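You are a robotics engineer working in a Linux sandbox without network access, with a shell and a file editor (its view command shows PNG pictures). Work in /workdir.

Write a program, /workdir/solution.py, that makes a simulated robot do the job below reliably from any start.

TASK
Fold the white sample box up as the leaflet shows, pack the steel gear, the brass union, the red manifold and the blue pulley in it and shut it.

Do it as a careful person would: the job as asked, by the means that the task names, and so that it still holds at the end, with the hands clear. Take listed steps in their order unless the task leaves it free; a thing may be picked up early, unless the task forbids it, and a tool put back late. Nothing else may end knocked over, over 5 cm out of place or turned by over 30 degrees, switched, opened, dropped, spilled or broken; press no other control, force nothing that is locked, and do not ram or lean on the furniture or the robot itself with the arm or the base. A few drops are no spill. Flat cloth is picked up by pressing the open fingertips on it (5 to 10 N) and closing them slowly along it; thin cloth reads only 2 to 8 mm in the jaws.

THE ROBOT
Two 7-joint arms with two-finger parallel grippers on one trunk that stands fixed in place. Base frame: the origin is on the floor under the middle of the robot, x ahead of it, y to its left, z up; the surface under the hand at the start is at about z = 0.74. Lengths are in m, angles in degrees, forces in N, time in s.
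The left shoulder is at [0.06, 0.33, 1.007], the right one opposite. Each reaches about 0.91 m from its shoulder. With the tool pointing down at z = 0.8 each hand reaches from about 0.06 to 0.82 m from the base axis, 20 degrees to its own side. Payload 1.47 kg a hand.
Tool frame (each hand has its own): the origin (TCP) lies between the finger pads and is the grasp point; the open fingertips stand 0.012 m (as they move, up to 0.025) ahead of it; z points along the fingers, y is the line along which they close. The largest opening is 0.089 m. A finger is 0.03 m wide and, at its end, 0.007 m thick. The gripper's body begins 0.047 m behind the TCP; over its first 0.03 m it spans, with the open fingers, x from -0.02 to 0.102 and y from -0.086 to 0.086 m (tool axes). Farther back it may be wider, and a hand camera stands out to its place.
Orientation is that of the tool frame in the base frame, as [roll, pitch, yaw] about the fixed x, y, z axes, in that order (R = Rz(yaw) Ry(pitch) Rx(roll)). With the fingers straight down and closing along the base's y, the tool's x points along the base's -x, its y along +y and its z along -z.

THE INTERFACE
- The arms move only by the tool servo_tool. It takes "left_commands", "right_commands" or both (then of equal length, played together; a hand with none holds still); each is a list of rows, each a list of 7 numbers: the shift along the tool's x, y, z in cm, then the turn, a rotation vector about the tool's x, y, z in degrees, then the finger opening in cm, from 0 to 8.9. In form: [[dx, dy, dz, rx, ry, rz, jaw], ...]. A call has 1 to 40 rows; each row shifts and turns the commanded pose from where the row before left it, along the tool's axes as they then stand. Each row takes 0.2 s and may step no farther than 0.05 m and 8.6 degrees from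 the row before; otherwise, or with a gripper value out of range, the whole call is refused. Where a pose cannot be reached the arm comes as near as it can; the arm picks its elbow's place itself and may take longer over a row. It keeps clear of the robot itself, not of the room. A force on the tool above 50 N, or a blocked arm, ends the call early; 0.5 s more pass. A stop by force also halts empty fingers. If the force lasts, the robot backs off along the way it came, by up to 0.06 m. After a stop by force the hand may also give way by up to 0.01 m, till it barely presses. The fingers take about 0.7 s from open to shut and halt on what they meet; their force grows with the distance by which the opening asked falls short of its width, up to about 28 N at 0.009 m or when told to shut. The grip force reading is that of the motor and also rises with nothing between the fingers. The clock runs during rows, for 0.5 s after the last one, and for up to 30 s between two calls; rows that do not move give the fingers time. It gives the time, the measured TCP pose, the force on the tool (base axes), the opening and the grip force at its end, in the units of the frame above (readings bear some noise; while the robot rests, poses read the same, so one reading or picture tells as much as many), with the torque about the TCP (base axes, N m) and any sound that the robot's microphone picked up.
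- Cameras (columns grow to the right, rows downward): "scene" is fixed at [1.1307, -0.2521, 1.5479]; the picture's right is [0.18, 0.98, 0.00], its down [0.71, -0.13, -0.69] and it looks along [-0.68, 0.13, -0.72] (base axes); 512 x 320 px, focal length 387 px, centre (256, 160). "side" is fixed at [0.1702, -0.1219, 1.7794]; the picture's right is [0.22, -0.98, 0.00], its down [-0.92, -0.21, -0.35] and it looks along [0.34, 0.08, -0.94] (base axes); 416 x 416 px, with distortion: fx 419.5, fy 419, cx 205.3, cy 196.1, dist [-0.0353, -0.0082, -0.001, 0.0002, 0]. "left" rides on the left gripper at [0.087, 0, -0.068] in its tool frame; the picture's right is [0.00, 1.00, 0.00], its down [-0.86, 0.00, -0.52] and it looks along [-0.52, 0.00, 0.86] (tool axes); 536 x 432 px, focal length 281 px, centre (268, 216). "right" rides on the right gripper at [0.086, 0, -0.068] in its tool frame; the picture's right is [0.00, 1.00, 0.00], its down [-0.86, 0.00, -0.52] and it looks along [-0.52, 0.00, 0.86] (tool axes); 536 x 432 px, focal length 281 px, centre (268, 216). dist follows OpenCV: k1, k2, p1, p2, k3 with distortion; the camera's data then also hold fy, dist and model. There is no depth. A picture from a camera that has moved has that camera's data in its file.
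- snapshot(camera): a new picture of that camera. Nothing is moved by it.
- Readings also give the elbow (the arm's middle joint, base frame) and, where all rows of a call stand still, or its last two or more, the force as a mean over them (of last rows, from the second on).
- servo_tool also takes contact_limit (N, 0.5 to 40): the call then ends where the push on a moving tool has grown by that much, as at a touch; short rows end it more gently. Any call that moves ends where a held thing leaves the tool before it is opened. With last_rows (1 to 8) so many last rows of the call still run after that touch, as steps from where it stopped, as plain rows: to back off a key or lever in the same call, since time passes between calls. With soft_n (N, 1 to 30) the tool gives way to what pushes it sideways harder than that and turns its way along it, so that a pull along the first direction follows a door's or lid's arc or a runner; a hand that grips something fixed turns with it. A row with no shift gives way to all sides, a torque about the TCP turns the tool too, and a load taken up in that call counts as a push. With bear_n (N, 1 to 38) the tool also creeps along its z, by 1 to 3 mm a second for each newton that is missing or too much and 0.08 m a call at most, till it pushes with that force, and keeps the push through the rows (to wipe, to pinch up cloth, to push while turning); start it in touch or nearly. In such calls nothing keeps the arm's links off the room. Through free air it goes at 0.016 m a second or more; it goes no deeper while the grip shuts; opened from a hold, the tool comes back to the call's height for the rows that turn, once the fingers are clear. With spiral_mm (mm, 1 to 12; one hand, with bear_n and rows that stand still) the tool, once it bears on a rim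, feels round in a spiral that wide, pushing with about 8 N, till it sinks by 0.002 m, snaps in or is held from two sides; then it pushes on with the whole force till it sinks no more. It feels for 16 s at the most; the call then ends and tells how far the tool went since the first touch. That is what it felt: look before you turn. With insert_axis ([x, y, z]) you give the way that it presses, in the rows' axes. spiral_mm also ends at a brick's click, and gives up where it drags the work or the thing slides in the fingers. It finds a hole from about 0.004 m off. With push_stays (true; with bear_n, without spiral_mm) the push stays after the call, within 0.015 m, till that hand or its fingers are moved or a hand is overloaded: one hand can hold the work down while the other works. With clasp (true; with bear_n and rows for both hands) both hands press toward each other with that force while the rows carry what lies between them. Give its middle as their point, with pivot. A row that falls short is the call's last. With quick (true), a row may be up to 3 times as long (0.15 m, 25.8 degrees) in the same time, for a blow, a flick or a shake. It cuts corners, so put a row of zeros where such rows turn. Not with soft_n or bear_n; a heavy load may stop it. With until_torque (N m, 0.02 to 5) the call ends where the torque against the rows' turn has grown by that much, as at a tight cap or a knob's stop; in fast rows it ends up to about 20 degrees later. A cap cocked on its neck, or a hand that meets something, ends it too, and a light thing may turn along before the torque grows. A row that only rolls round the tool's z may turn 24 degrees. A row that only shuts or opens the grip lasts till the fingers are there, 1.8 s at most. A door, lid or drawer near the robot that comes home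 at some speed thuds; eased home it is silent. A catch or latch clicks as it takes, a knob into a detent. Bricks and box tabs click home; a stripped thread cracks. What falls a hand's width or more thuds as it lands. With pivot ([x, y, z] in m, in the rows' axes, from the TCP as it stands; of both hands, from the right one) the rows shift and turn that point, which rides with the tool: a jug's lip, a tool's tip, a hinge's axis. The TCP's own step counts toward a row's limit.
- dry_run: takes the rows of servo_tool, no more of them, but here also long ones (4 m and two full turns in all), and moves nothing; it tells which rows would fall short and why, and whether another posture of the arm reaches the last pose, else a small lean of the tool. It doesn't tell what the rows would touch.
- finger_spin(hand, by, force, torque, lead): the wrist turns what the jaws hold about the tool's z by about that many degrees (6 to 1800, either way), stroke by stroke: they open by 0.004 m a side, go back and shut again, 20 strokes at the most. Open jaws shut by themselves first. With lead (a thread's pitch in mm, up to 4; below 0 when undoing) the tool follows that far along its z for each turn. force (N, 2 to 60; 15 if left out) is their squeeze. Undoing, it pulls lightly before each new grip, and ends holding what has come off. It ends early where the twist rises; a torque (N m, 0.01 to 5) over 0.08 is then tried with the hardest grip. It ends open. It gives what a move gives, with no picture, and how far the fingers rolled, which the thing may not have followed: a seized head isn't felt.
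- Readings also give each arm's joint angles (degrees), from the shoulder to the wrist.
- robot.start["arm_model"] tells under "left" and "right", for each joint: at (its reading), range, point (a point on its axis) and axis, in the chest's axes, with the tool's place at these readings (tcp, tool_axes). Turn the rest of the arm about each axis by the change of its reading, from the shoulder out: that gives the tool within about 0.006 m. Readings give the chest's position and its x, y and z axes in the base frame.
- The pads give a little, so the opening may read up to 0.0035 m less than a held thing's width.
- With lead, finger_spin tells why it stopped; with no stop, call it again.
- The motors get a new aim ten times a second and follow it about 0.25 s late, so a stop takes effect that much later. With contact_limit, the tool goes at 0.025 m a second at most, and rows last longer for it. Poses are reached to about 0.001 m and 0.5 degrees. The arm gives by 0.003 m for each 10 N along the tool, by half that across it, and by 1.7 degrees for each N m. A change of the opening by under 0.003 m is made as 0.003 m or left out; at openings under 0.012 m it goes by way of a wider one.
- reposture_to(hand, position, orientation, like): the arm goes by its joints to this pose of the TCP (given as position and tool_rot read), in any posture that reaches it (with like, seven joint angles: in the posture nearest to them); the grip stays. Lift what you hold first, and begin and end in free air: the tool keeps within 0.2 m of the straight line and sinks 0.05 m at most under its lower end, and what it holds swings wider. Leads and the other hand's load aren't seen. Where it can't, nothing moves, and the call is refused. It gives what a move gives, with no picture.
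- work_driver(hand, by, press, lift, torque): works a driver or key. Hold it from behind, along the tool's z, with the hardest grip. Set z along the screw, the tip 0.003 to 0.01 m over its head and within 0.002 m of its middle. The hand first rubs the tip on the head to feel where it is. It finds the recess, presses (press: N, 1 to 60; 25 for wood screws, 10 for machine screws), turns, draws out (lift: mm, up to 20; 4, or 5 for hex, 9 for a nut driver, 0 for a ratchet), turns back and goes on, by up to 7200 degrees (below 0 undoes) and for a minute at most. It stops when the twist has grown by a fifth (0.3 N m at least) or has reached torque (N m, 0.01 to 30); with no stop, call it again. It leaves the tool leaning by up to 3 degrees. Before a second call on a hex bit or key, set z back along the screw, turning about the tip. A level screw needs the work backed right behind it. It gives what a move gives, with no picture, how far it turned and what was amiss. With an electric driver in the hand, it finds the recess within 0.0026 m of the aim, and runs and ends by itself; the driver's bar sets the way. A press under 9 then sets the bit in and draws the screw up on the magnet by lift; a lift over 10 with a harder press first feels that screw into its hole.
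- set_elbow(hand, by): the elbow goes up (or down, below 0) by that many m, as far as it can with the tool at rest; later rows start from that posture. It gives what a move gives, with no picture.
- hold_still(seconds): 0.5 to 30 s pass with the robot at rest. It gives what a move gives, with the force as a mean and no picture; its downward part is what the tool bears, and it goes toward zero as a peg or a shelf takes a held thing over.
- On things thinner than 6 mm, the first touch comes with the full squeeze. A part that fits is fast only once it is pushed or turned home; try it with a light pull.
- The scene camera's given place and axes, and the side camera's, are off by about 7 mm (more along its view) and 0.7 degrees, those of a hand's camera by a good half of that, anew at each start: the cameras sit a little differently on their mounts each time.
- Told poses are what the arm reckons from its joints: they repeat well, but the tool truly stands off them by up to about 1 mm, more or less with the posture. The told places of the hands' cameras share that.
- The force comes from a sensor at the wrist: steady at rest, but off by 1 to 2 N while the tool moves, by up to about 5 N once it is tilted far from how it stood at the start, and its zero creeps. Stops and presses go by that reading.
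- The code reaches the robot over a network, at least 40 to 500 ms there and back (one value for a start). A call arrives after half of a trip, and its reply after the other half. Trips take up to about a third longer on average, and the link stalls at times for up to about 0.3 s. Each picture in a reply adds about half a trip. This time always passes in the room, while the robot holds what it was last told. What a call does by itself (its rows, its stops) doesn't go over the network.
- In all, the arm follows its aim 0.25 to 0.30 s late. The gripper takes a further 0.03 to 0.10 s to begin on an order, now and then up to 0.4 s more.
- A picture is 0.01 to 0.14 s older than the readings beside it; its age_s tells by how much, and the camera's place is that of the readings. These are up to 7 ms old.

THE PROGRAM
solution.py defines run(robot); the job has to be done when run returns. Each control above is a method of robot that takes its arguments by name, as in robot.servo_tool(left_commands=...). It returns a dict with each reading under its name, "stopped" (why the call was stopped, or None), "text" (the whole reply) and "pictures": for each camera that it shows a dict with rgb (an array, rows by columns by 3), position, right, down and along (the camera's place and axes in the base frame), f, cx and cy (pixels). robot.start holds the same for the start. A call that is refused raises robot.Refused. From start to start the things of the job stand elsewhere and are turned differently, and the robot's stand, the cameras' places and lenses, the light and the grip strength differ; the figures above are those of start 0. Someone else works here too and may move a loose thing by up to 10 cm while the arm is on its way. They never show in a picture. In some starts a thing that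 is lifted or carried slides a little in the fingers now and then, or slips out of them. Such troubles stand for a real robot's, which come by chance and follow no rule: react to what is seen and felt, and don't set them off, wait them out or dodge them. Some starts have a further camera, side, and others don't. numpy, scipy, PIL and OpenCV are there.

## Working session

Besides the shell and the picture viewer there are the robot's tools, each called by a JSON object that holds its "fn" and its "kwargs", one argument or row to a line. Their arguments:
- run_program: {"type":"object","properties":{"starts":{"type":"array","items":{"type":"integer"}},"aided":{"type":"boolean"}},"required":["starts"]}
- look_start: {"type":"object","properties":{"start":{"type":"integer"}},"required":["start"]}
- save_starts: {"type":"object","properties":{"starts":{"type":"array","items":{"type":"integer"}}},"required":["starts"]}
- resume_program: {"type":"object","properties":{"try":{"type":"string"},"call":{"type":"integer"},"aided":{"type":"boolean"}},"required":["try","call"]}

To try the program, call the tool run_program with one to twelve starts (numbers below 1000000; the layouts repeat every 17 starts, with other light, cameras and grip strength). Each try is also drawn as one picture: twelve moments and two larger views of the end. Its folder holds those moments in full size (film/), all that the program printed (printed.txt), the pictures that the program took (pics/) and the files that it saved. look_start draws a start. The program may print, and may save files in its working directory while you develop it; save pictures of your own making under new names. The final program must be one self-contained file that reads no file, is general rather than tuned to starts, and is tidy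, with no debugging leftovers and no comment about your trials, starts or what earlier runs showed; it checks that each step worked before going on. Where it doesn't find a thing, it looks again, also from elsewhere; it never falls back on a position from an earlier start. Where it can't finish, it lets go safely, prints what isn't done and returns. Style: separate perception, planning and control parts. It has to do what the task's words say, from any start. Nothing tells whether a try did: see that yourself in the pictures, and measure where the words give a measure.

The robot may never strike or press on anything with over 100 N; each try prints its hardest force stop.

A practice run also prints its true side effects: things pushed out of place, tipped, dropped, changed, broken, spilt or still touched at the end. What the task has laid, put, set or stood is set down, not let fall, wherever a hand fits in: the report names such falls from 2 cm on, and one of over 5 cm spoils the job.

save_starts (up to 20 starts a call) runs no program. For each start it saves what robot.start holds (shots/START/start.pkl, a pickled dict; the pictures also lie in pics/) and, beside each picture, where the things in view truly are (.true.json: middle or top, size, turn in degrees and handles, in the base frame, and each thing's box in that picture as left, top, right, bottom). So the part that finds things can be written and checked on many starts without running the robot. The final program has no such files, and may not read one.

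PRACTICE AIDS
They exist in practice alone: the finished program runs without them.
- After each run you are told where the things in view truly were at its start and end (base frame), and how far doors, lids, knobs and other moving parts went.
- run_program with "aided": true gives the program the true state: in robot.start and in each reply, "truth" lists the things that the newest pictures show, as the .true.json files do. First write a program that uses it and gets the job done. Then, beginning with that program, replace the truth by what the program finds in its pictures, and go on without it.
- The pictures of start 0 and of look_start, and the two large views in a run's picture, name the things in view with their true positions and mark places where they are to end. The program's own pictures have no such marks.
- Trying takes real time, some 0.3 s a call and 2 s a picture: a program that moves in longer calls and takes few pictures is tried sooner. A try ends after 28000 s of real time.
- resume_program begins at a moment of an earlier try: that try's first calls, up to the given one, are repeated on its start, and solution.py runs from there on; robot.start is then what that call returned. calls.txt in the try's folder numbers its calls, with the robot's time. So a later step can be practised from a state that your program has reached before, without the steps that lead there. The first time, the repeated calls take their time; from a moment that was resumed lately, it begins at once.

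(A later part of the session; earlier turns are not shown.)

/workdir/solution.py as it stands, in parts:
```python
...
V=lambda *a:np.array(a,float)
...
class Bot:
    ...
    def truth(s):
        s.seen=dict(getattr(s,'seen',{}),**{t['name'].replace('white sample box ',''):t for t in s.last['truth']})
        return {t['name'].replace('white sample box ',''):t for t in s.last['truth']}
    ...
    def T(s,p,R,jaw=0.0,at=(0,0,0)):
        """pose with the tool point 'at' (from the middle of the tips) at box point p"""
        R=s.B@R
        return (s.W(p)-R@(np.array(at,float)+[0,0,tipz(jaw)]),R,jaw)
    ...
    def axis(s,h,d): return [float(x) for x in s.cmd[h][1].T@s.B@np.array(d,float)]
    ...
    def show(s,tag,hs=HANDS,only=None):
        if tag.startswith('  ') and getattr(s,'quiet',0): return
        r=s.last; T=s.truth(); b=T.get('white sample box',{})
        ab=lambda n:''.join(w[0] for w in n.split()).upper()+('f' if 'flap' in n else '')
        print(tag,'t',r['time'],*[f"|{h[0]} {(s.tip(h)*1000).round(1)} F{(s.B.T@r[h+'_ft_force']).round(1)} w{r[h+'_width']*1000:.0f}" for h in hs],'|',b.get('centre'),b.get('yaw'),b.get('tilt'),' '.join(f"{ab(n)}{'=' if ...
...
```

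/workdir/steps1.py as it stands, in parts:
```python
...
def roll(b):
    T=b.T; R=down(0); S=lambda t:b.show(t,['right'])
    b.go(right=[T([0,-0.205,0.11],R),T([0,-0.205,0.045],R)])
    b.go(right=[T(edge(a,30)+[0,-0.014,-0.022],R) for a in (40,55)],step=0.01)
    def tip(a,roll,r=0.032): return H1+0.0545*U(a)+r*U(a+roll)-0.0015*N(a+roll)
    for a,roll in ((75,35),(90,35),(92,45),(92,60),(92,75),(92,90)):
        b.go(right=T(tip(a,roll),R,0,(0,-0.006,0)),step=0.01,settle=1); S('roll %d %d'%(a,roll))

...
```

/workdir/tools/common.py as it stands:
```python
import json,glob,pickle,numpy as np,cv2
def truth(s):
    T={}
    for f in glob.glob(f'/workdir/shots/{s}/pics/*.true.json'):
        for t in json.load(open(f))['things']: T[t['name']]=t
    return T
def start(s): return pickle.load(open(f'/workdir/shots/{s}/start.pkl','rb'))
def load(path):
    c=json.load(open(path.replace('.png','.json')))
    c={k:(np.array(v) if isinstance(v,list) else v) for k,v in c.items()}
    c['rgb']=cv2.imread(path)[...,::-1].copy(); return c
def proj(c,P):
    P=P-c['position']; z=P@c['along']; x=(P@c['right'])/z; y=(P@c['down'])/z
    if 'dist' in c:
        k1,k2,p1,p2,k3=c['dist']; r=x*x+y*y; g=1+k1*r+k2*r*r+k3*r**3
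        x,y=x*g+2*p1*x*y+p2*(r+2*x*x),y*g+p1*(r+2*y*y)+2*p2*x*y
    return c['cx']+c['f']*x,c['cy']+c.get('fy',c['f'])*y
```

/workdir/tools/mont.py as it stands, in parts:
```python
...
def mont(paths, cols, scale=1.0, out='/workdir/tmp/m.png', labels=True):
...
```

View /workdir/tmp/m.png

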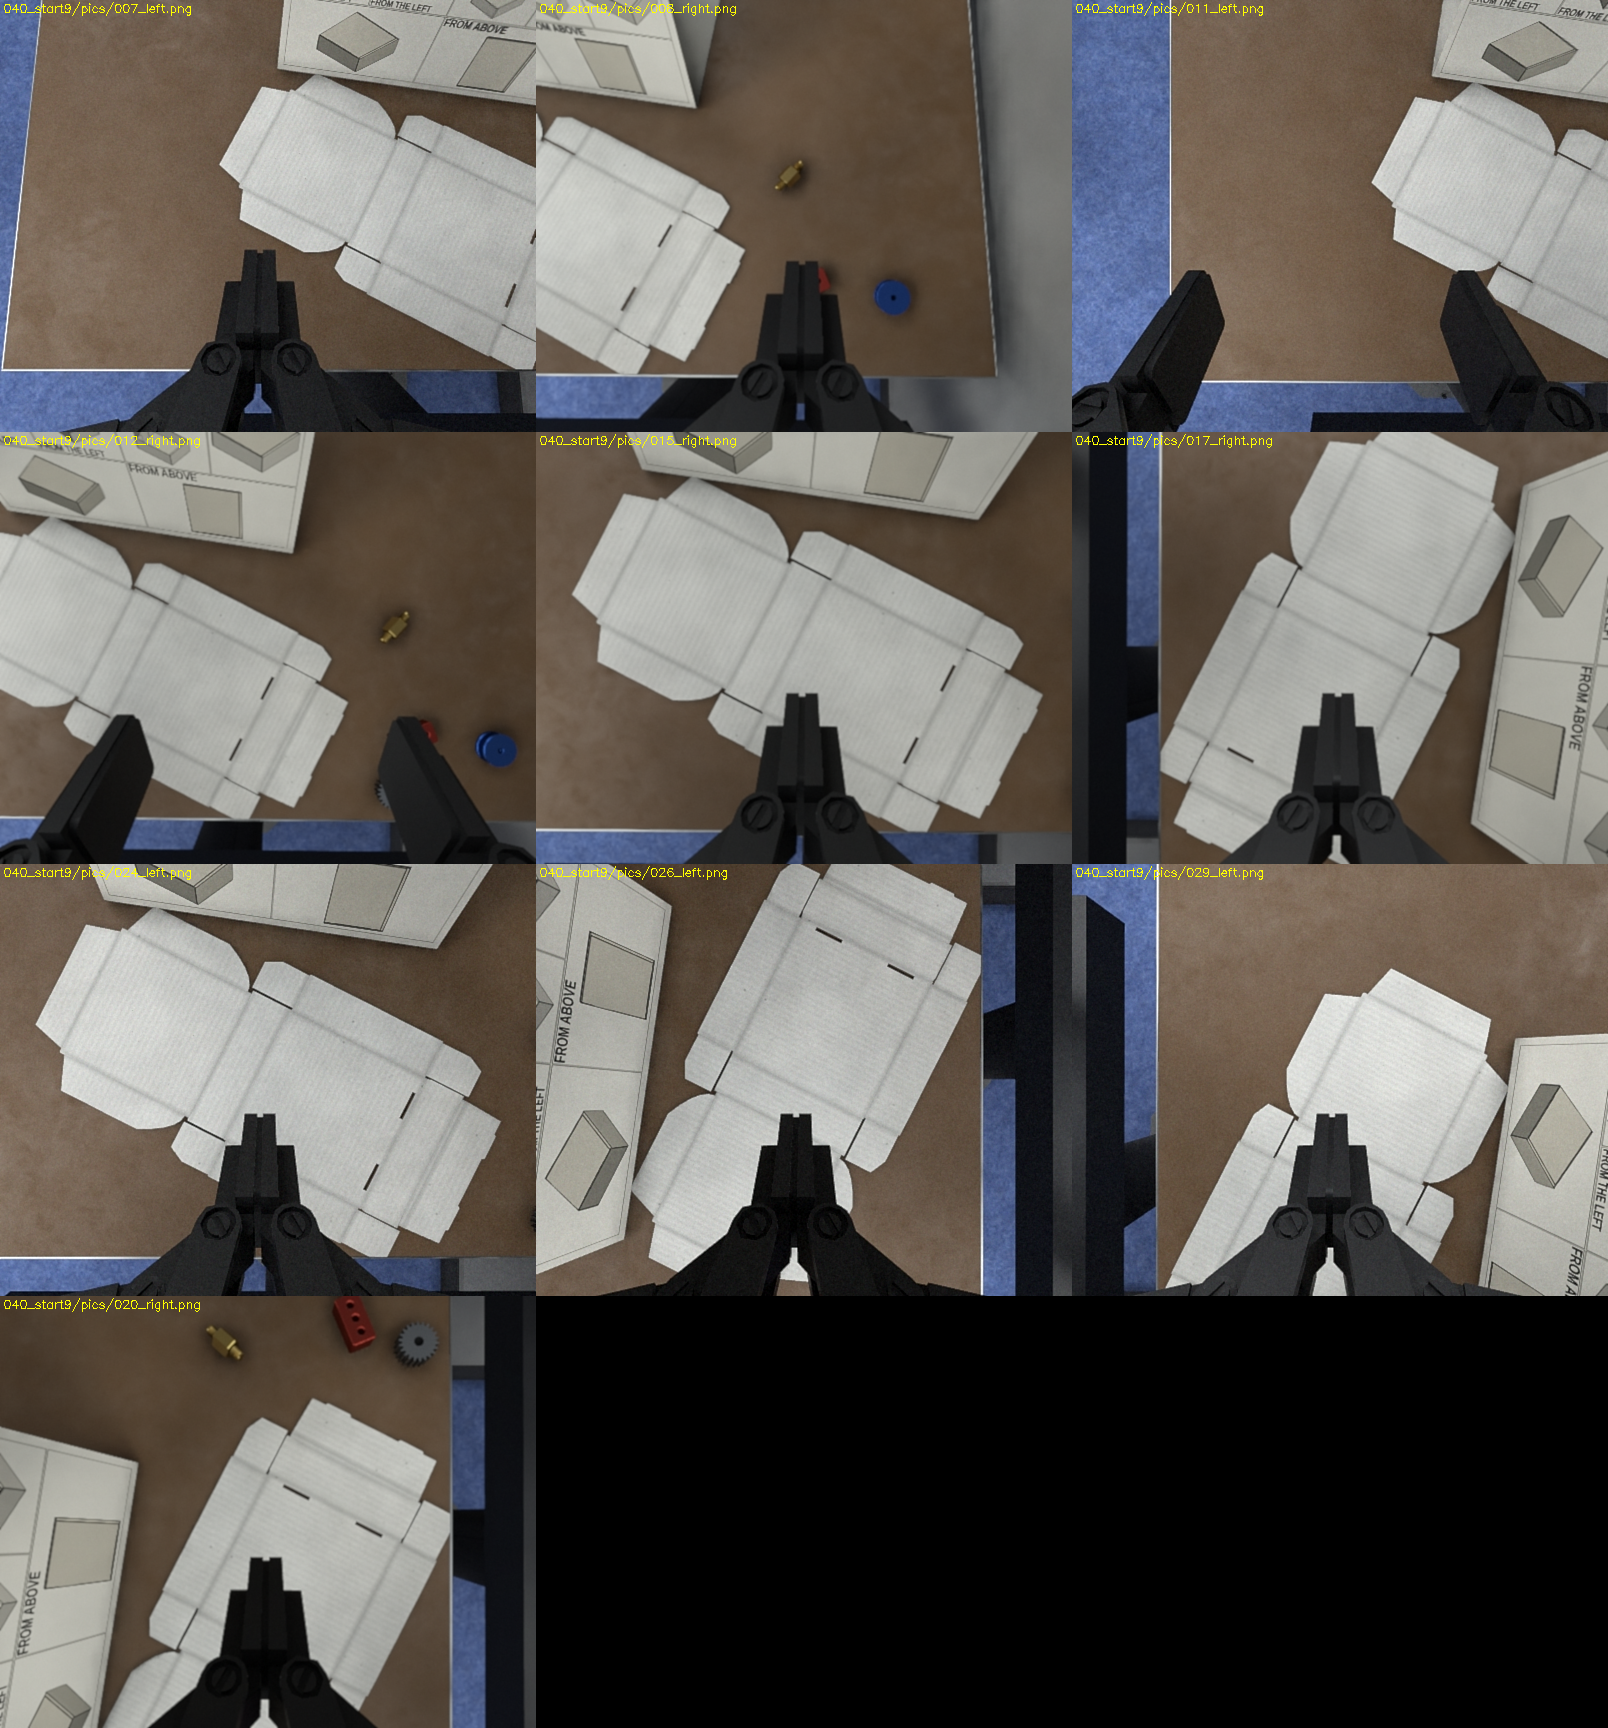

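```bash
cd /workdir; cat > tmp/a.py <<'E'
import sys; sys.path.insert(0,'tools'); sys.path.insert(0,'.')
from common import *
np.set_printoptions(precision=2,suppress=True,linewidth=200)
def stats(c):
    im=cv2.GaussianBlur(c['rgb'].astype('f4'),(0,0),2).reshape(-1,3)+1
    im=im[im.max(1)>40]; w=np.log(im[:,0]/im[:,2]); t=np.percentile(w,92); tab=np.median(im[abs(w-t)<0.12],0)
    br=im[im.min(1)>np.percentile(im.min(1),97)]; wh=np.median(br,0)
    n=c['rgb'].astype('f4'); noise=np.median(abs(n-cv2.GaussianBlur(n,(0,0),1.5)))
    return tab.round(),wh.round(),(tab/wh)/(tab/wh)[0],round(float(noise),1)
for s in range(0,34,1):
    for cam in ('left','right')[s%2:s%2+1]: print(s,cam,*stats(load(f'shots/{s}/pics/000_{cam}.png')))
for f in sorted(glob.glob('runs/040_start5/pics/*right.png')+glob.glob('runs/040_start4/pics/*left.png')): print(f,*stats(load(f)))
# wall: baseboard foot and table end from a hand view
for s in (4,5,15,9):
    f=sorted(glob.glob(f'runs/040_start{s}/pics/000_scene.png'))[0]; c=load(f)
    ys=np.arange(-0.3,-0.8,-0.005)
    for z,x in ((0.74,0.5),(0.0,0.15)):
        u,v=proj(c,np.c_[np.full(len(ys),x),ys,np.full(len(ys),z)]); px=cv2.remap(c['rgb'],u[None].astype('f4'),v[None].astype('f4'),cv2.INTER_LINEAR)[0].astype(float)
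        g=np.abs(np.diff(np.log(px[:,0]+1)-np.log(px[:,2]+1))); k=np.argsort(-g)[:4]; print(s,z,ys[k],g[k])
E
python3 tmp/a.py
```

```text
0 left [91. 72. 55.] [222. 220. 212.] [1.   0.8  0.63] 1.6
1 right [85. 67. 51.] [214. 209. 203.] [1.   0.8  0.64] 1.9
2 left [74. 57. 39.] [186. 182. 164.] [1.   0.79 0.6 ] 1.1
3 right [110.  88.  68.] [224. 220. 212.] [1.   0.81 0.66] 1.1
4 left [90. 70. 48.] [225. 218. 193.] [1.   0.8  0.62] 1.2
5 right [123.  95.  66.] [255. 255. 237.] [1.   0.77 0.57] 1.5
6 left [103.  79.  54.] [247. 236. 213.] [1.   0.8  0.61] 1.0
7 right [89. 75. 61.] [208. 214. 214.] [1.   0.81 0.67] 1.3
8 left [83. 60. 42.] [221. 204. 186.] [1.   0.79 0.6 ] 1.4
9 right [87. 72. 57.] [189. 190. 184.] [1.   0.82 0.68] 0.5
10 left [108.  85.  63.] [244. 238. 224.] [1.   0.8  0.63] 0.9
11 right [99. 84. 71.] [199. 206. 209.] [1.   0.82 0.69] 0.8
12 left [93. 74. 56.] [227. 226. 214.] [1.   0.8  0.63] 1.2
13 right [111.  84.  62.] [242. 232. 216.] [1.   0.79 0.62] 1.2
14 left [85. 66. 48.] [207. 203. 189.] [1.   0.79 0.61] 1.3
15 right [80. 62. 45.] [213. 207. 193.] [1.   0.8  0.62] 0.9
16 left [90. 67. 49.] [213. 201. 188.] [1.   0.79 0.62] 0.9
17 right [103.  77.  56.] [244. 227. 209.] [1.   0.8  0.63] 1.7
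18 left [69. 57. 44.] [173. 178. 179.] [1.   0.8  0.62] 1.8
19 right [92. 77. 62.] [184. 189. 187.] [1.   0.82 0.67] 0.8
20 left [77. 60. 44.] [195. 192. 183.] [1.   0.79 0.61] 1.1
21 right [96. 79. 64.] [210. 213. 210.] [1.   0.82 0.67] 1.8
22 left [130.  98.  70.] [256. 256. 245.] [1.   0.76 0.56] 0.9
23 right [102.  84.  64.] [218. 220. 207.] [1.   0.81 0.66] 1.3
24 left [110.  89.  67.] [244. 246. 235.] [1.   0.8  0.63] 1.0
25 right [100.  83.  67.] [211. 214. 210.] [1.   0.82 0.67] 1.1
26 left [88. 70. 49.] [218. 219. 197.] [1.   0.8  0.61] 1.7
27 right [93. 78. 63.] [210. 217. 216.] [1.   0.81 0.66] 0.7
28 left [82. 61. 44.] [185. 173. 163.] [1.   0.79 0.61] 1.3
29 right [102.  79.  60.] [214. 207. 195.] [1.   0.8  0.65] 0.7
30 left [86. 65. 45.] [218. 209. 191.] [1.   0.79 0.6 ] 1.7
31 right [101.  78.  55.] [203. 193. 170.] [1.   0.81 0.65] 1.3
32 left [71. 55. 37.] [181. 179. 157.] [1.   0.79 0.6 ] 1.1
33 right [90. 71. 53.] [210. 203. 191.] [1.   0.8  0.64] 0.7
runs/040_start4/pics/000_left.png [90. 70. 48.] [225. 218. 193.] [1.   0.8  0.62] 1.2
runs/040_start4/pics/007_left.png [129. 102.  75.] [215. 208. 185.] [1.   0.82 0.67] 1.1
runs/040_start4/pics/011_left.png [130. 102.  73.] [216. 208. 185.] [1.   0.82 0.66] 1.1
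runs/040_start4/pics/024_left.png [98. 76. 53.] [213. 205. 183.] [1.   0.81 0.63] 1.1
runs/040_start4/pics/026_left.png [108.  84.  58.] [232. 224. 199.] [1.   0.8  0.63] 1.2
runs/040_start4/pics/029_left.png [126. 100.  72.] [238. 229. 204.] [1.   0.82 0.67] 1.1
runs/040_start5/pics/000_right.png [123.  95.  66.] [255. 255. 237.] [1.   0.77 0.57] 1.5
runs/040_start5/pics/007_right.png [129. 100.  70.] [244. 235. 207.] [1.   0.8  0.64] 1.4
runs/040_start5/pics/012_right.png [134. 104.  74.] [187. 179. 160.] [1.   0.82 0.64] 1.4
runs/040_start5/pics/015_right.png [123.  96.  67.] [173. 167. 150.] [1.   0.81 0.63] 1.3
runs/040_start5/pics/018_right.png [132. 101.  70.] [255. 254. 235.] [1.   0.77 0.58] 1.6
runs/040_start5/pics/021_right.png [123.  94.  64.] [246. 239. 217.] [1.   0.79 0.59] 1.5
4 0.74 [-0.45 -0.45 -0.46 -0.55] [0.15 0.14 0.08 0.08]
4 0.0 [-0.56 -0.55 -0.62 -0.55] [0.13 0.11 0.11 0.07]
5 0.74 [-0.52 -0.52 -0.53 -0.3 ] [0.04 0.04 0.03 0.02]
5 0.0 [-0.48 -0.49 -0.56 -0.48] [0.17 0.15 0.14 0.08]
15 0.74 [-0.43 -0.39 -0.33 -0.38] [0.02 0.01 0.01 0.01]
15 0.0 [-0.78 -0.77 -0.39 -0.38] [0.18 0.13 0.09 0.09]
9 0.74 [-0.54 -0.55 -0.55 -0.74] [0.2  0.12 0.1  0.09]
9 0.0 [-0.57 -0.58 -0.66 -0.58] [0.26 0.23 0.2  0.14]
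```

```bash
mkdir -p /workdir/src; cd /workdir/src; cat > 0_geometry.py <<'E'
"""Folds the sample box as its leaflet shows, packs the four parts and shuts it.

The file has five parts: geometry (frames, the hand and the box's cutting
pattern), perception, planning, control, and the job that ties them together.
Lengths are in metres, angles in degrees and forces in newtons.
"""
import re
from collections import namedtuple

import cv2
import numpy as np
from scipy.spatial.transform import Rotation


class Trouble(Exception):
    """A step did not go as planned."""


# =============================================================================
# Geometry
# =============================================================================

X, Y, Z = np.eye(3)
HANDS = ('left', 'right')
OWN_SIDE = {'left': 1, 'right': -1}
TABLE_HEIGHT = 0.74
WIDEST = 0.089
CAMERA_ON_TOOL = np.array([0.087, 0.0, -0.068])

Pose = namedtuple('Pose', 'p R jaw')
# How a hand is held: its orientation, its opening and the point that does the
# work, given in tool axes from the middle of the fingertips.
Stance = namedtuple('Stance', 'R jaw at', defaults=(0.0, (0.0, 0.0, 0.0)))


def vec(*values):
    return np.array(values, float)


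def sin(angle):
    return np.sin(np.radians(angle))


def cos(angle):
    return np.cos(np.radians(angle))


def bearing(v):
    return np.degrees(np.arctan2(v[1], v[0]))


def level(angle):
    """The level unit vector with that bearing."""
    return vec(cos(angle), sin(angle), 0)


def turn(axis, angle):
    """The rotation about a unit axis."""
    return cv2.Rodrigues(np.asarray(axis, float) * np.radians(angle))[0]


def turn_between(R0, R1):
    """The rotation vector from R0 to R1, in R0's axes and in degrees."""
    return Rotation.from_matrix(R0.T @ R1).as_rotvec(degrees=True)


def tool(heading, toward=0.0, tilt=0.0):
    """Fingers down, the camera on the side `heading`, the wrist leaning `toward` by `tilt`."""
    return turn(level(toward + 90), tilt) @ turn(Z, heading) @ turn(X, 180)


def pad(heading, outward, tilt, jaw):
    """The stance in which the outer finger's pad works on a panel, leaning outward."""
    R = tool(heading, bearing(outward), tilt)
    return Stance(R, jaw, (0.0, np.sign(R[:, 1] @ outward) * jaw / 2, 0.0))


def tip_depth(jaw):
    """How far the fingertips stand ahead of the TCP at that opening."""
    return np.sqrt(0.055 ** 2 - (jaw / 2 - 0.009) ** 2) - 0.0299


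def finger_blocks(jaw):
    """Blocks (lowest corner, highest corner) round both fingers, in tool axes."""
    tip, half = tip_depth(jaw), jaw / 2
    blocks = []
    for inner, outer, ahead, behind in ((0, 0.009, 0, 0.02), (0, 0.013, 0.02, 0.04),
                                        (0, 0.028, 0.04, 0.05), (-half, 0.041, 0.05, 0.075)):
        for side in (1, -1):
            low, high = sorted((side * (half + inner), side * (half + outer)))
            blocks.append((vec(-0.016, low, tip - behind), vec(0.016, high, tip - ahead)))
    return blocks


def hand_blocks(jaw):
    """The fingers, the gripper's body, its motor, the camera and the wrist."""
    return finger_blocks(jaw) + [
        (vec(-0.022, -0.052, -0.150), vec(0.038, 0.052, -0.045)),
        (vec(-0.056, -0.025, -0.125), vec(-0.022, 0.025, -0.080)),
        (vec(0.038, -0.022, -0.100), vec(0.102, 0.022, -0.060)),
        (vec(-0.050, -0.050, -0.300), vec(0.050, 0.050, -0.150))]


def corners(low, high):
    return np.array([(x, y, z) for x in (low[0], high[0]) for y in (low[1], high[1])
                     for z in (low[2], high[2])])


class Frame:
    """A level frame on the table top."""

    def __init__(self, x, y, yaw, z=TABLE_HEIGHT):
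        self.origin, self.yaw, self.R = vec(x, y, z), yaw, turn(Z, yaw)

    def moved(self, dx=0.0, dy=0.0, dyaw=0.0):
        x, y, z = self.origin
        return Frame(x + dx, y + dy, self.yaw + dyaw, z)

    def point(self, local):
        return self.origin + np.asarray(local, float) @ self.R.T

    def local(self, point):
        return (np.asarray(point, float) - self.origin) @ self.R

    def pose(self, local, stance):
        """The TCP pose that puts the stance's working point on a point of this frame."""
        R = self.R @ stance.R
        return Pose(self.point(local) - R @ (stance.at + Z * tip_depth(stance.jaw)), R, stance.jaw)


# The cutting pattern lies in the box's frame: the origin is under the middle of
# the bottom, y runs toward the lid and x toward the side far from the robot.
CARD = 0.003
Panel = namedtuple('Panel', 'parent hinge outward length outline')
SIDES = {1: 'far', -1: 'near'}
ENDS = {1: 'back', -1: 'front'}


def cutting_pattern():
    """Every panel by name, parents first. A panel folds up about its hinge."""
    panels = {}

    def add(name, parent, outward, hinge_at, length, outline):
        hinge = outward * hinge_at + Z * CARD / 2
        panels[name] = Panel(parent, hinge, outward, length, np.array(outline, float))

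    def both_ways(*half):
        return list(half) + [(-x, y) for x, y in reversed(half)]

    add('bottom', None, Y, 0.0, 0.0, both_ways((0.0915, -0.0965), (0.0915, 0.0967)))
    add('front wall', 'bottom', -Y, 0.0965, 0.0511, both_ways((0.0925, -0.0965), (0.0925, -0.1476)))
    add('wall top', 'front wall', -Y, 0.1476, 0.0067, both_ways((0.0885, -0.1476), (0.0885, -0.1543)))
    add('inner wall', 'wall top', -Y, 0.1543, 0.0487, both_ways(
        (0.0885, -0.1543), (0.0855, -0.203), (0.067, -0.203), (0.067, -0.2058), (0.034, -0.2058),
        (0.034, -0.203)))
    add('back wall', 'bottom', Y, 0.0967, 0.0507, both_ways((0.091, 0.0967), (0.091, 0.1474)))
    add('lid', 'back wall', Y, 0.1474, 0.183, both_ways((0.0875, 0.1474), (0.0875, 0.3304)))
    add('flap', 'lid', Y, 0.3304, 0.044, both_ways((0.081, 0.3304), (0.081, 0.333), (0.0705, 0.3745)))
    side = vec((0.0915, -0.0932), (0.1425, -0.0932), (0.1425, 0.0932), (0.0915, 0.0932))
    ear = vec((0.0945, 0.0932), (0.1405, 0.0932), (0.1405, 0.133), (0.1305, 0.1525), (0.0945, 0.1525))
    wing = vec((0.0875, 0.1545), (0.097, 0.157), (0.112, 0.172), (0.13, 0.202), (0.13, 0.308),
               (0.0875, 0.3245))
    for sx, which in SIDES.items():
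        add(f'{which} side', 'bottom', sx * X, 0.0915, 0.051, side * (sx, 1))
        add(f'{which} wing', 'lid', sx * X, 0.087, 0.043, wing * (sx, 1))
        for sy, end in ENDS.items():
            add(f'{which} {end} ear', f'{which} side', sy * Y, 0.0932, 0.059, ear * (sx, sy))
    return panels


PANELS = cutting_pattern()


def along_outline(outline, spacing):
    """Points along a closed outline, and the outward normal at each, in space."""
    following = np.roll(outline, -1, axis=0)
    sense = np.sign(np.sum(outline[:, 0] * following[:, 1] - outline[:, 1] * following[:, 0]))
    points, normals = [], []
    for a, b in zip(outline, following):
        length = np.linalg.norm(b - a)
        count = int(round(length / spacing))
        for k in range(count):
            points.append((*(a + (b - a) * (k + 0.5) / count), 0.0))
            normals.append(sense * vec(b[1] - a[1], a[0] - b[0], 0) / length)
    return np.array(points), np.array(normals)


RIMS = {name: along_outline(panel.outline, 0.006) for name, panel in PANELS.items()}


class Box:
    """Where the box lies and how far each panel is folded."""

    def __init__(self, frame, angles=None):
        self.frame = frame
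        self.angles = dict(dict.fromkeys(PANELS, 0.0), **(angles or {}))

    def placed(self, frame):
        return Box(frame, self.angles)

    def folded(self, angles):
        return Box(self.frame, dict(self.angles, **angles))

    def placements(self):
        """For each panel the rotation and shift from the cutting pattern to the base frame."""
        found = {None: (self.frame.R, self.frame.origin)}
        for name, panel in PANELS.items():
            R, shift = found[panel.parent]
            fold = turn((panel.outward[1], -panel.outward[0], 0), self.angles[name])
            found[name] = (R @ fold, shift + R @ (panel.hinge - fold @ panel.hinge))
        del found[None]
        return found

    def rim(self):
        """Points along the edges of all panels, in the base frame."""
        return np.vstack([(RIMS[name][0] + Z * CARD / 2) @ R.T + shift
                          for name, (R, shift) in self.placements().items()])


# Each part as it lies: length, width and height, and whether it is round.
Kind = namedtuple('Kind', 'size is_round')
KINDS = {'steel gear': Kind(vec(0.047, 0.047, 0.016), True),
         'brass union': Kind(vec(0.052, 0.025, 0.022), False),
         'red manifold': Kind(vec(0.060, 0.030, 0.018), False),
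         'blue pulley': Kind(vec(0.045, 0.045, 0.018), True)}
E
cat > 1_perception.py <<'E'


# =============================================================================
# Perception
# =============================================================================

def fill(shape, polygons):
    """A mask of polygons given in pixels."""
    mask = np.zeros(shape, np.uint8)
    for polygon in polygons:
        cv2.fillPoly(mask, [np.round(np.clip(polygon, -4000, 4000) * 16).astype(np.int32)], 1, shift=4)
    return mask


def hull(pixels):
    return cv2.convexHull(pixels.astype(np.float32))[:, 0]


def disc(radius):
    return cv2.getStructuringElement(cv2.MORPH_ELLIPSE, (2 * radius + 1, 2 * radius + 1))


def pick(image, pixels):
    """The image's values at the nearest pixels; zero outside it."""
    u, v = np.round(pixels[..., 0]).astype(int), np.round(pixels[..., 1]).astype(int)
    inside = (u >= 0) & (v >= 0) & (u < image.shape[1]) & (v < image.shape[0])
    return image[v * inside, u * inside] * inside


class Lens:
    """What is learnt about one hand camera: how it sits on its mount, and the table's colour in it."""

    def __init__(self):
        self.mount = np.zeros(6)
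        self.table_colour = None

    def learn_colour(self, rgb):
        """The table is the warmest large area in a picture."""
        colours = cv2.GaussianBlur(rgb, (0, 0), 2).reshape(-1, 3)
        colours = colours[colours.max(axis=1) > 40]
        warmth = np.log(colours[:, 0] / colours[:, 2])
        self.table_colour = np.median(colours[abs(warmth - np.percentile(warmth, 90)) < 0.12], axis=0)


class View:
    """One picture of a hand camera, with colours taken relative to the table's."""

    def __init__(self, picture, lens, jaw):
        self.lens = lens
        self.told_position = np.array(picture['position'], float)
        self.told_axes = np.array([picture[key] for key in ('right', 'down', 'along')], float)
        self.focal = vec(picture['f'], picture.get('fy', picture['f']))
        self.centre = vec(picture['cx'], picture['cy']) - 0.5
        rgb = picture['rgb'].astype(np.float32) + 1
        if picture.get('dist') is not None:
            matrix = vec((self.focal[0], 0, self.centre[0]), (0, self.focal[1], self.centre[1]), (0, 0, 1))
            rgb = np.maximum(cv2.undistort(rgb, matrix, np.array(picture['dist'], float)), 1)
        if lens.table_colour is None:
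            lens.learn_colour(rgb)
        self.shape = rgb.shape[:2]
        self.clear = self.beside_fingers(jaw)
        red, green, blue = cv2.split(cv2.GaussianBlur(rgb / lens.table_colour, (0, 0), 0.7))
        self.brightness = red
        self.greenish, self.bluish = np.log(green / red), np.log(blue / red)
        # Nil on the table and the floor, however they are lit; high on the card.
        self.whiteness = np.clip(np.minimum(blue - red, 2 * red - 0.9 * blue), 0, None)
        white = (self.whiteness > 0.27 * red) & (red > 0.45)
        self.card = (2 * white.astype(np.int8) - 1) * self.clear
        self.table = (abs(self.greenish) < 0.12) & (abs(self.bluish) < 0.2) & self.clear

    def beside_fingers(self, jaw):
        """Where the hand's own fingers do not hide the scene."""
        axes = vec((0, 1, 0), (-0.857, 0, -0.515), (-0.515, 0, 0.857))
        seen = [(corners(*block) - CAMERA_ON_TOOL) @ axes.T for block in finger_blocks(jaw)]
        hidden = fill(self.shape, [hull(c[:, :2] / c[:, 2:] * self.focal + self.centre) for c in seen])
        return cv2.dilate(hidden, disc(20)) == 0

    def camera(self):
        """The camera's position and axes, corrected for its mount."""
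        mount = self.lens.mount
        return (self.told_position + mount[:3] @ self.told_axes,
                cv2.Rodrigues(np.radians(mount[3:]))[0] @ self.told_axes)

    def project(self, points):
        position, axes = self.camera()
        seen = (points - position) @ axes.T
        return seen[..., :2] / np.maximum(seen[..., 2:], 0.01) * self.focal + self.centre

    def on_level(self, pixels, z):
        """The points at height z that these pixels show."""
        position, axes = self.camera()
        rays = (pixels - self.centre) / self.focal @ axes[:2] + axes[2]
        return position + rays * (z - position[2]) / rays[..., 2:]


# ----- The box ----------------------------------------------------------------

# Points on the box's outline in one view: the panel of each, its place and
# outward normal in the cutting pattern, and that normal in the picture.
Edge = namedtuple('Edge', 'panel flat outward across')


def faces(view, box):
    """For each panel its placement, and the height in the pattern of the face that the view sees."""
    position = view.camera()[0]
    for name, (R, shift) in box.placements().items():
        yield name, R, shift, CARD * ((position - shift) @ R[:, 2] > CARD / 2)


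def silhouette(view, box):
    return fill(view.shape, [view.project(PANELS[name].outline @ R[:, :2].T + face * R[:, 2] + shift)
                             for name, R, shift, face in faces(view, box)])


def outline_in(view, box):
    """The points of the box's edges that stand out against the background."""
    covered, found = silhouette(view, box), []
    for index, (name, R, shift, face) in enumerate(faces(view, box)):
        flat, outward = RIMS[name][0] + Z * face, RIMS[name][1]
        at, ahead, beyond = (view.project((flat + 0.001 * way) @ R.T + shift)
                             for way in (0, np.cross(Z, outward), outward))
        across = (ahead - at)[:, ::-1] * (1, -1)
        across /= np.linalg.norm(across, axis=1, keepdims=True) + 1e-9
        across *= np.sign(np.sum(across * (beyond - at), axis=1, keepdims=True))
        keep = pick(covered, at - 3 * across) > 0
        for distance in (2, 5):
            keep &= (pick(covered, at + distance * across) == 0) & pick(view.clear, at + distance * across)
        found.append((np.full(keep.sum(), index), flat[keep], outward[keep], across[keep]))
    return Edge(*(np.concatenate(column) for column in zip(*found)))


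def in_space(box, edge, flat=None):
    R, shift = (np.array(column)[edge.panel] for column in zip(*box.placements().values()))
    return np.einsum('nij,nj->ni', R, edge.flat if flat is None else flat) + shift


def edge_offsets(view, pixels, across, span):
    """How far outward the card's edge is seen from each pixel; nan where there is none."""
    steps = np.arange(-span - 1.5, span + 1.6, 0.5)
    grid = (pixels[:, None] + steps[:, None] * across[:, None]).astype(np.float32)
    profile = cv2.remap(view.whiteness, grid, None, cv2.INTER_LINEAR, borderMode=cv2.BORDER_REPLICATE)
    drop = profile[:, :-4] - profile[:, 4:]
    drop *= profile[:, 4:] < 0.7 * profile[:, :-4]
    best = np.argmax(drop[:, 1:-1], axis=1) + 1
    before, peak, after = (drop[np.arange(len(best)), best + k] for k in (-1, 0, 1))
    offsets = steps[best + 2] + 0.25 * (after - before) / np.maximum(2 * peak - before - after, 1e-6)
    return np.where((peak > 0.12) & (peak >= np.maximum(before, after)), offsets, np.nan)


def agreement(views, box):
    """The share of the box's outline that the views show where it is expected."""
    offsets = []
    for view in views:
        edge = outline_in(view, box)
        if len(edge.panel):
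            offsets.extend(edge_offsets(view, view.project(in_space(box, edge)), edge.across, 4))
    return np.mean(np.abs(offsets) < 2.5) if offsets else 0.0


def search_box(views, box, distance, swing, step):
    """The place near this one, on a grid, at which the box's outline fits the views best."""
    shifts = np.arange(-distance, distance + 1e-6, step)
    shifts = np.array([(x, y, 0) for x in shifts for y in shifts])
    probes = []
    for view in views:
        edge = outline_in(view, box)
        for inward in (1, -1):
            points = in_space(box, edge, edge.flat - inward * 0.7 * step * edge.outward)
            probes.append((view, inward, box.frame.local(points)[::3]))
    best = (-np.inf, box)
    for dyaw in np.arange(-swing, swing + 1e-6, 300 * step):
        frame = box.frame.moved(dyaw=dyaw)
        score = sum(inward * pick(view.card, view.project(frame.point(local) + shifts[:, None])).sum(axis=1)
                    for view, inward, local in probes)
        if score.max() > best[0]:
            best = (score.max(), box.placed(frame.moved(*shifts[score.argmax(), :2])))
    return best[1]


def scan_fold(views, box, name, low, high):
    """The box with that panel at the angle that fits the views best; ties go to the expected one."""
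    def score(angle):
        trial = box.folded({name: angle})
        fit = sum(int((silhouette(view, trial) * view.card).sum()) for view in views)
        return fit - 1.5 * abs(angle - box.angles[name])
    return box.folded({name: max(np.arange(low, high + 1, 3.0), key=score)})


def fit_box(views, box, doubts, lenses=()):
    """Fits the box's place, its folds and the given cameras' mounts to the edges in the views.

    `doubts` tells for each fold to be fitted by how much it may differ from the given angle.
    """
    spread = np.concatenate([(0.05, 0.05, 20.0), list(doubts.values())]
                            + [(0.005,) * 3 + (0.6,) * 3] * len(lenses))

    def apply(values):
        values = values * spread
        for k, lens in enumerate(lenses):
            lens.mount = values[3 + len(doubts) + 6 * k:][:6]
        angles = {name: box.angles[name] + change for name, change in zip(doubts, values[3:])}
        return box.placed(box.frame.moved(*values[:3])).folded(angles)

    def positions(values, edges):
        trial = apply(values)
        return np.concatenate([np.sum(view.project(in_space(trial, edge)) * edge.across, axis=1)
                               for view, edge in edges])

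    values = np.zeros(len(spread))
    for span in (12, 9, 6, 4, 3, 2, 2):
        trial = apply(values)
        edges = [(view, outline_in(view, trial)) for view in views]
        edges = [(view, edge) for view, edge in edges if len(edge.panel)]
        if not edges:
            break
        offsets = np.concatenate([edge_offsets(view, view.project(in_space(trial, edge)), edge.across, span)
                                  for view, edge in edges])
        weights = np.nan_to_num(1 / (1 + (offsets / (0.35 * span)) ** 2))
        now = positions(values, edges)
        slopes = np.array([(positions(values + 0.001 * unit, edges) - now) / 0.001
                           for unit in np.eye(len(values))])
        values = values + np.linalg.solve(slopes * weights @ slopes.T + np.eye(len(values)),
                                          slopes @ (weights * np.nan_to_num(offsets)) - values)
    return apply(values)
E
cat > /workdir/tools/build.sh <<'E'
#!/bin/bash
# build.sh [dev]: joins the parts into solution.py
cd /workdir; cat src/[0-9]_*.py > tmp/prog.py
if [ -n "$1" ]; then cat tmp/prog.py "$@" > solution.py; else cp tmp/prog.py solution.py; fi
python3 -m pyflakes solution.py 2>/dev/null; python3 -c "import ast;ast.parse(open('/workdir/solution.py').read())"; wc -l solution.py
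E
chmod +x /workdir/tools/build.sh; cd /workdir; cat src/[0-9]_*.py > tmp/prog.py
cat > tmp/a.py <<'E'
import sys,time; sys.path[:0]=['tools','tmp']
from common import *; from prog import *; from mont import mont
np.set_printoptions(precision=2,suppress=True,linewidth=200)
def draw(v,rgb,box):
    im=np.ascontiguousarray(rgb[...,::-1]); im[~v.clear]//=2; im=cv2.resize(im,None,fx=2,fy=2,interpolation=cv2.INTER_CUBIC)
    e=outline_in(v,box); p=v.project(in_space(box,e)); o=edge_offsets(v,p,e.across,3)
    for q,k in zip(p,o): cv2.circle(im,tuple(np.round((q*2+0.5)*16).astype(int)),24,(0,200,0) if abs(k)<1 else (0,0,255),-1,cv2.LINE_AA,4)
    return im
for s in (4,5,9,15):
    L={h:Lens() for h in HANDS}; V=[];P=[]
    for k,f in enumerate(sorted(glob.glob(f'runs/040_start{s}/pics/0*_left.png')+glob.glob(f'runs/040_start{s}/pics/0*_right.png'))[2:]):
        p=load(f); P.append(p); V.append(View(p,L['left' if 'left' in f else 'right'],0.089 if k in (2,3) else 0))
    t=time.time(); b=search_box([V[4],V[7]],Box(Frame(0.52,0.05,0)),0.2,60,0.01); t1=time.time(); T=truth(s)['white sample box']
    print(s,T['centre'],T['yaw'],b.frame.origin*1000,b.frame.yaw)
    b=fit_box(V,b,{},list(L.values())); print('   ',b.frame.origin*1000,round(b.frame.yaw,2),[l.mount*([1000]*3+[1]*3) for l in L.values()],agreement(V,b),t1-t,time.time()-t1)
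    print('    single',[((lambda f:np.r_[(f.origin-b.frame.origin)[:2]*1000,f.yaw-b.frame.yaw])(fit_box([v],b,{}).frame)).round(1).tolist() for v in V])
    if s==5: mont([draw(V[k],P[k]['rgb'],b) for k in (3,7)],2,0.8)
E
python3 tmp/a.py
```

```text
4 [0.446, -0.032, 0.741] 21.0 [440. -30. 740.] 21.0
    [445.9  -32.42 740.  ] 20.91 [array([ 0.73, -0.85,  2.13, -0.15,  0.1 ,  0.23]), array([-0.66, -0.26,  3.71, -0.34,  0.15,  0.13])] 0.9951367781155015 2.361229419708252 1.002220869064331
    single [[0.1, 0.4, -0.1], [0.4, -0.2, -0.0], [-0.2, 0.6, -0.1], [0.1, 0.1, 0.0], [-0.2, 0.2, 0.0], [0.1, -0.5, 0.1], [-0.4, -0.1, 0.1], [-0.1, -0.2, -0.1], [0.0, 0.1, 0.0], [0.2, -0.1, 0.0]]
5 [0.559, 0.054, 0.741] -26.0 [550.  50. 740.] -27.0
    [558.06  53.18 740.  ] -25.98 [array([ 0.19,  1.58, -7.61, -0.37,  0.23, -0.43]), array([-1.35, -3.13,  0.39, -0.22,  0.12, -0.22])] 0.9934829833454019 1.288581132888794 0.9361672401428223
    single [[0.2, -0.2, -0.0], [0.9, -0.4, -0.0], [-0.1, -0.2, 0.0], [0.0, 0.0, 0.0], [0.0, 0.0, 0.0], [-0.2, 0.2, 0.0], [-0.3, -0.0, -0.1], [-0.0, -0.1, -0.0], [0.4, 0.5, -0.0], [0.1, -0.1, -0.0]]Traceback (most recent call last):
  File "/workdir/tmp/a.py", line 17, in <module>
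    if s==5: mont([draw(V[k],P[k]['rgb'],b) for k in (3,7)],2,0.8)
                   ~~~~^^^^^^^^^^^^^^^^^^^^
  File "/workdir/tmp/a.py", line 6, in draw
    e=outline_in(v,box); p=v.project(in_space(box,e)); o=edge_offsets(v,p,e.across,3)
                                                         ~~~~~~~~~~~~^^^^^^^^^^^^^^^^
  File "/workdir/tmp/prog.py", line 366, in edge_offsets
    profile = cv2.remap(view.whiteness, grid, None, cv2.INTER_LINEAR, borderMode=cv2.BORDER_REPLICATE)
cv2.error: OpenCV(4.12.0) /io/opencv/modules/imgproc/src/imgwarp.cpp:1703: error: (-215:Assertion failed) !_map1.empty() in function 'remap'
```

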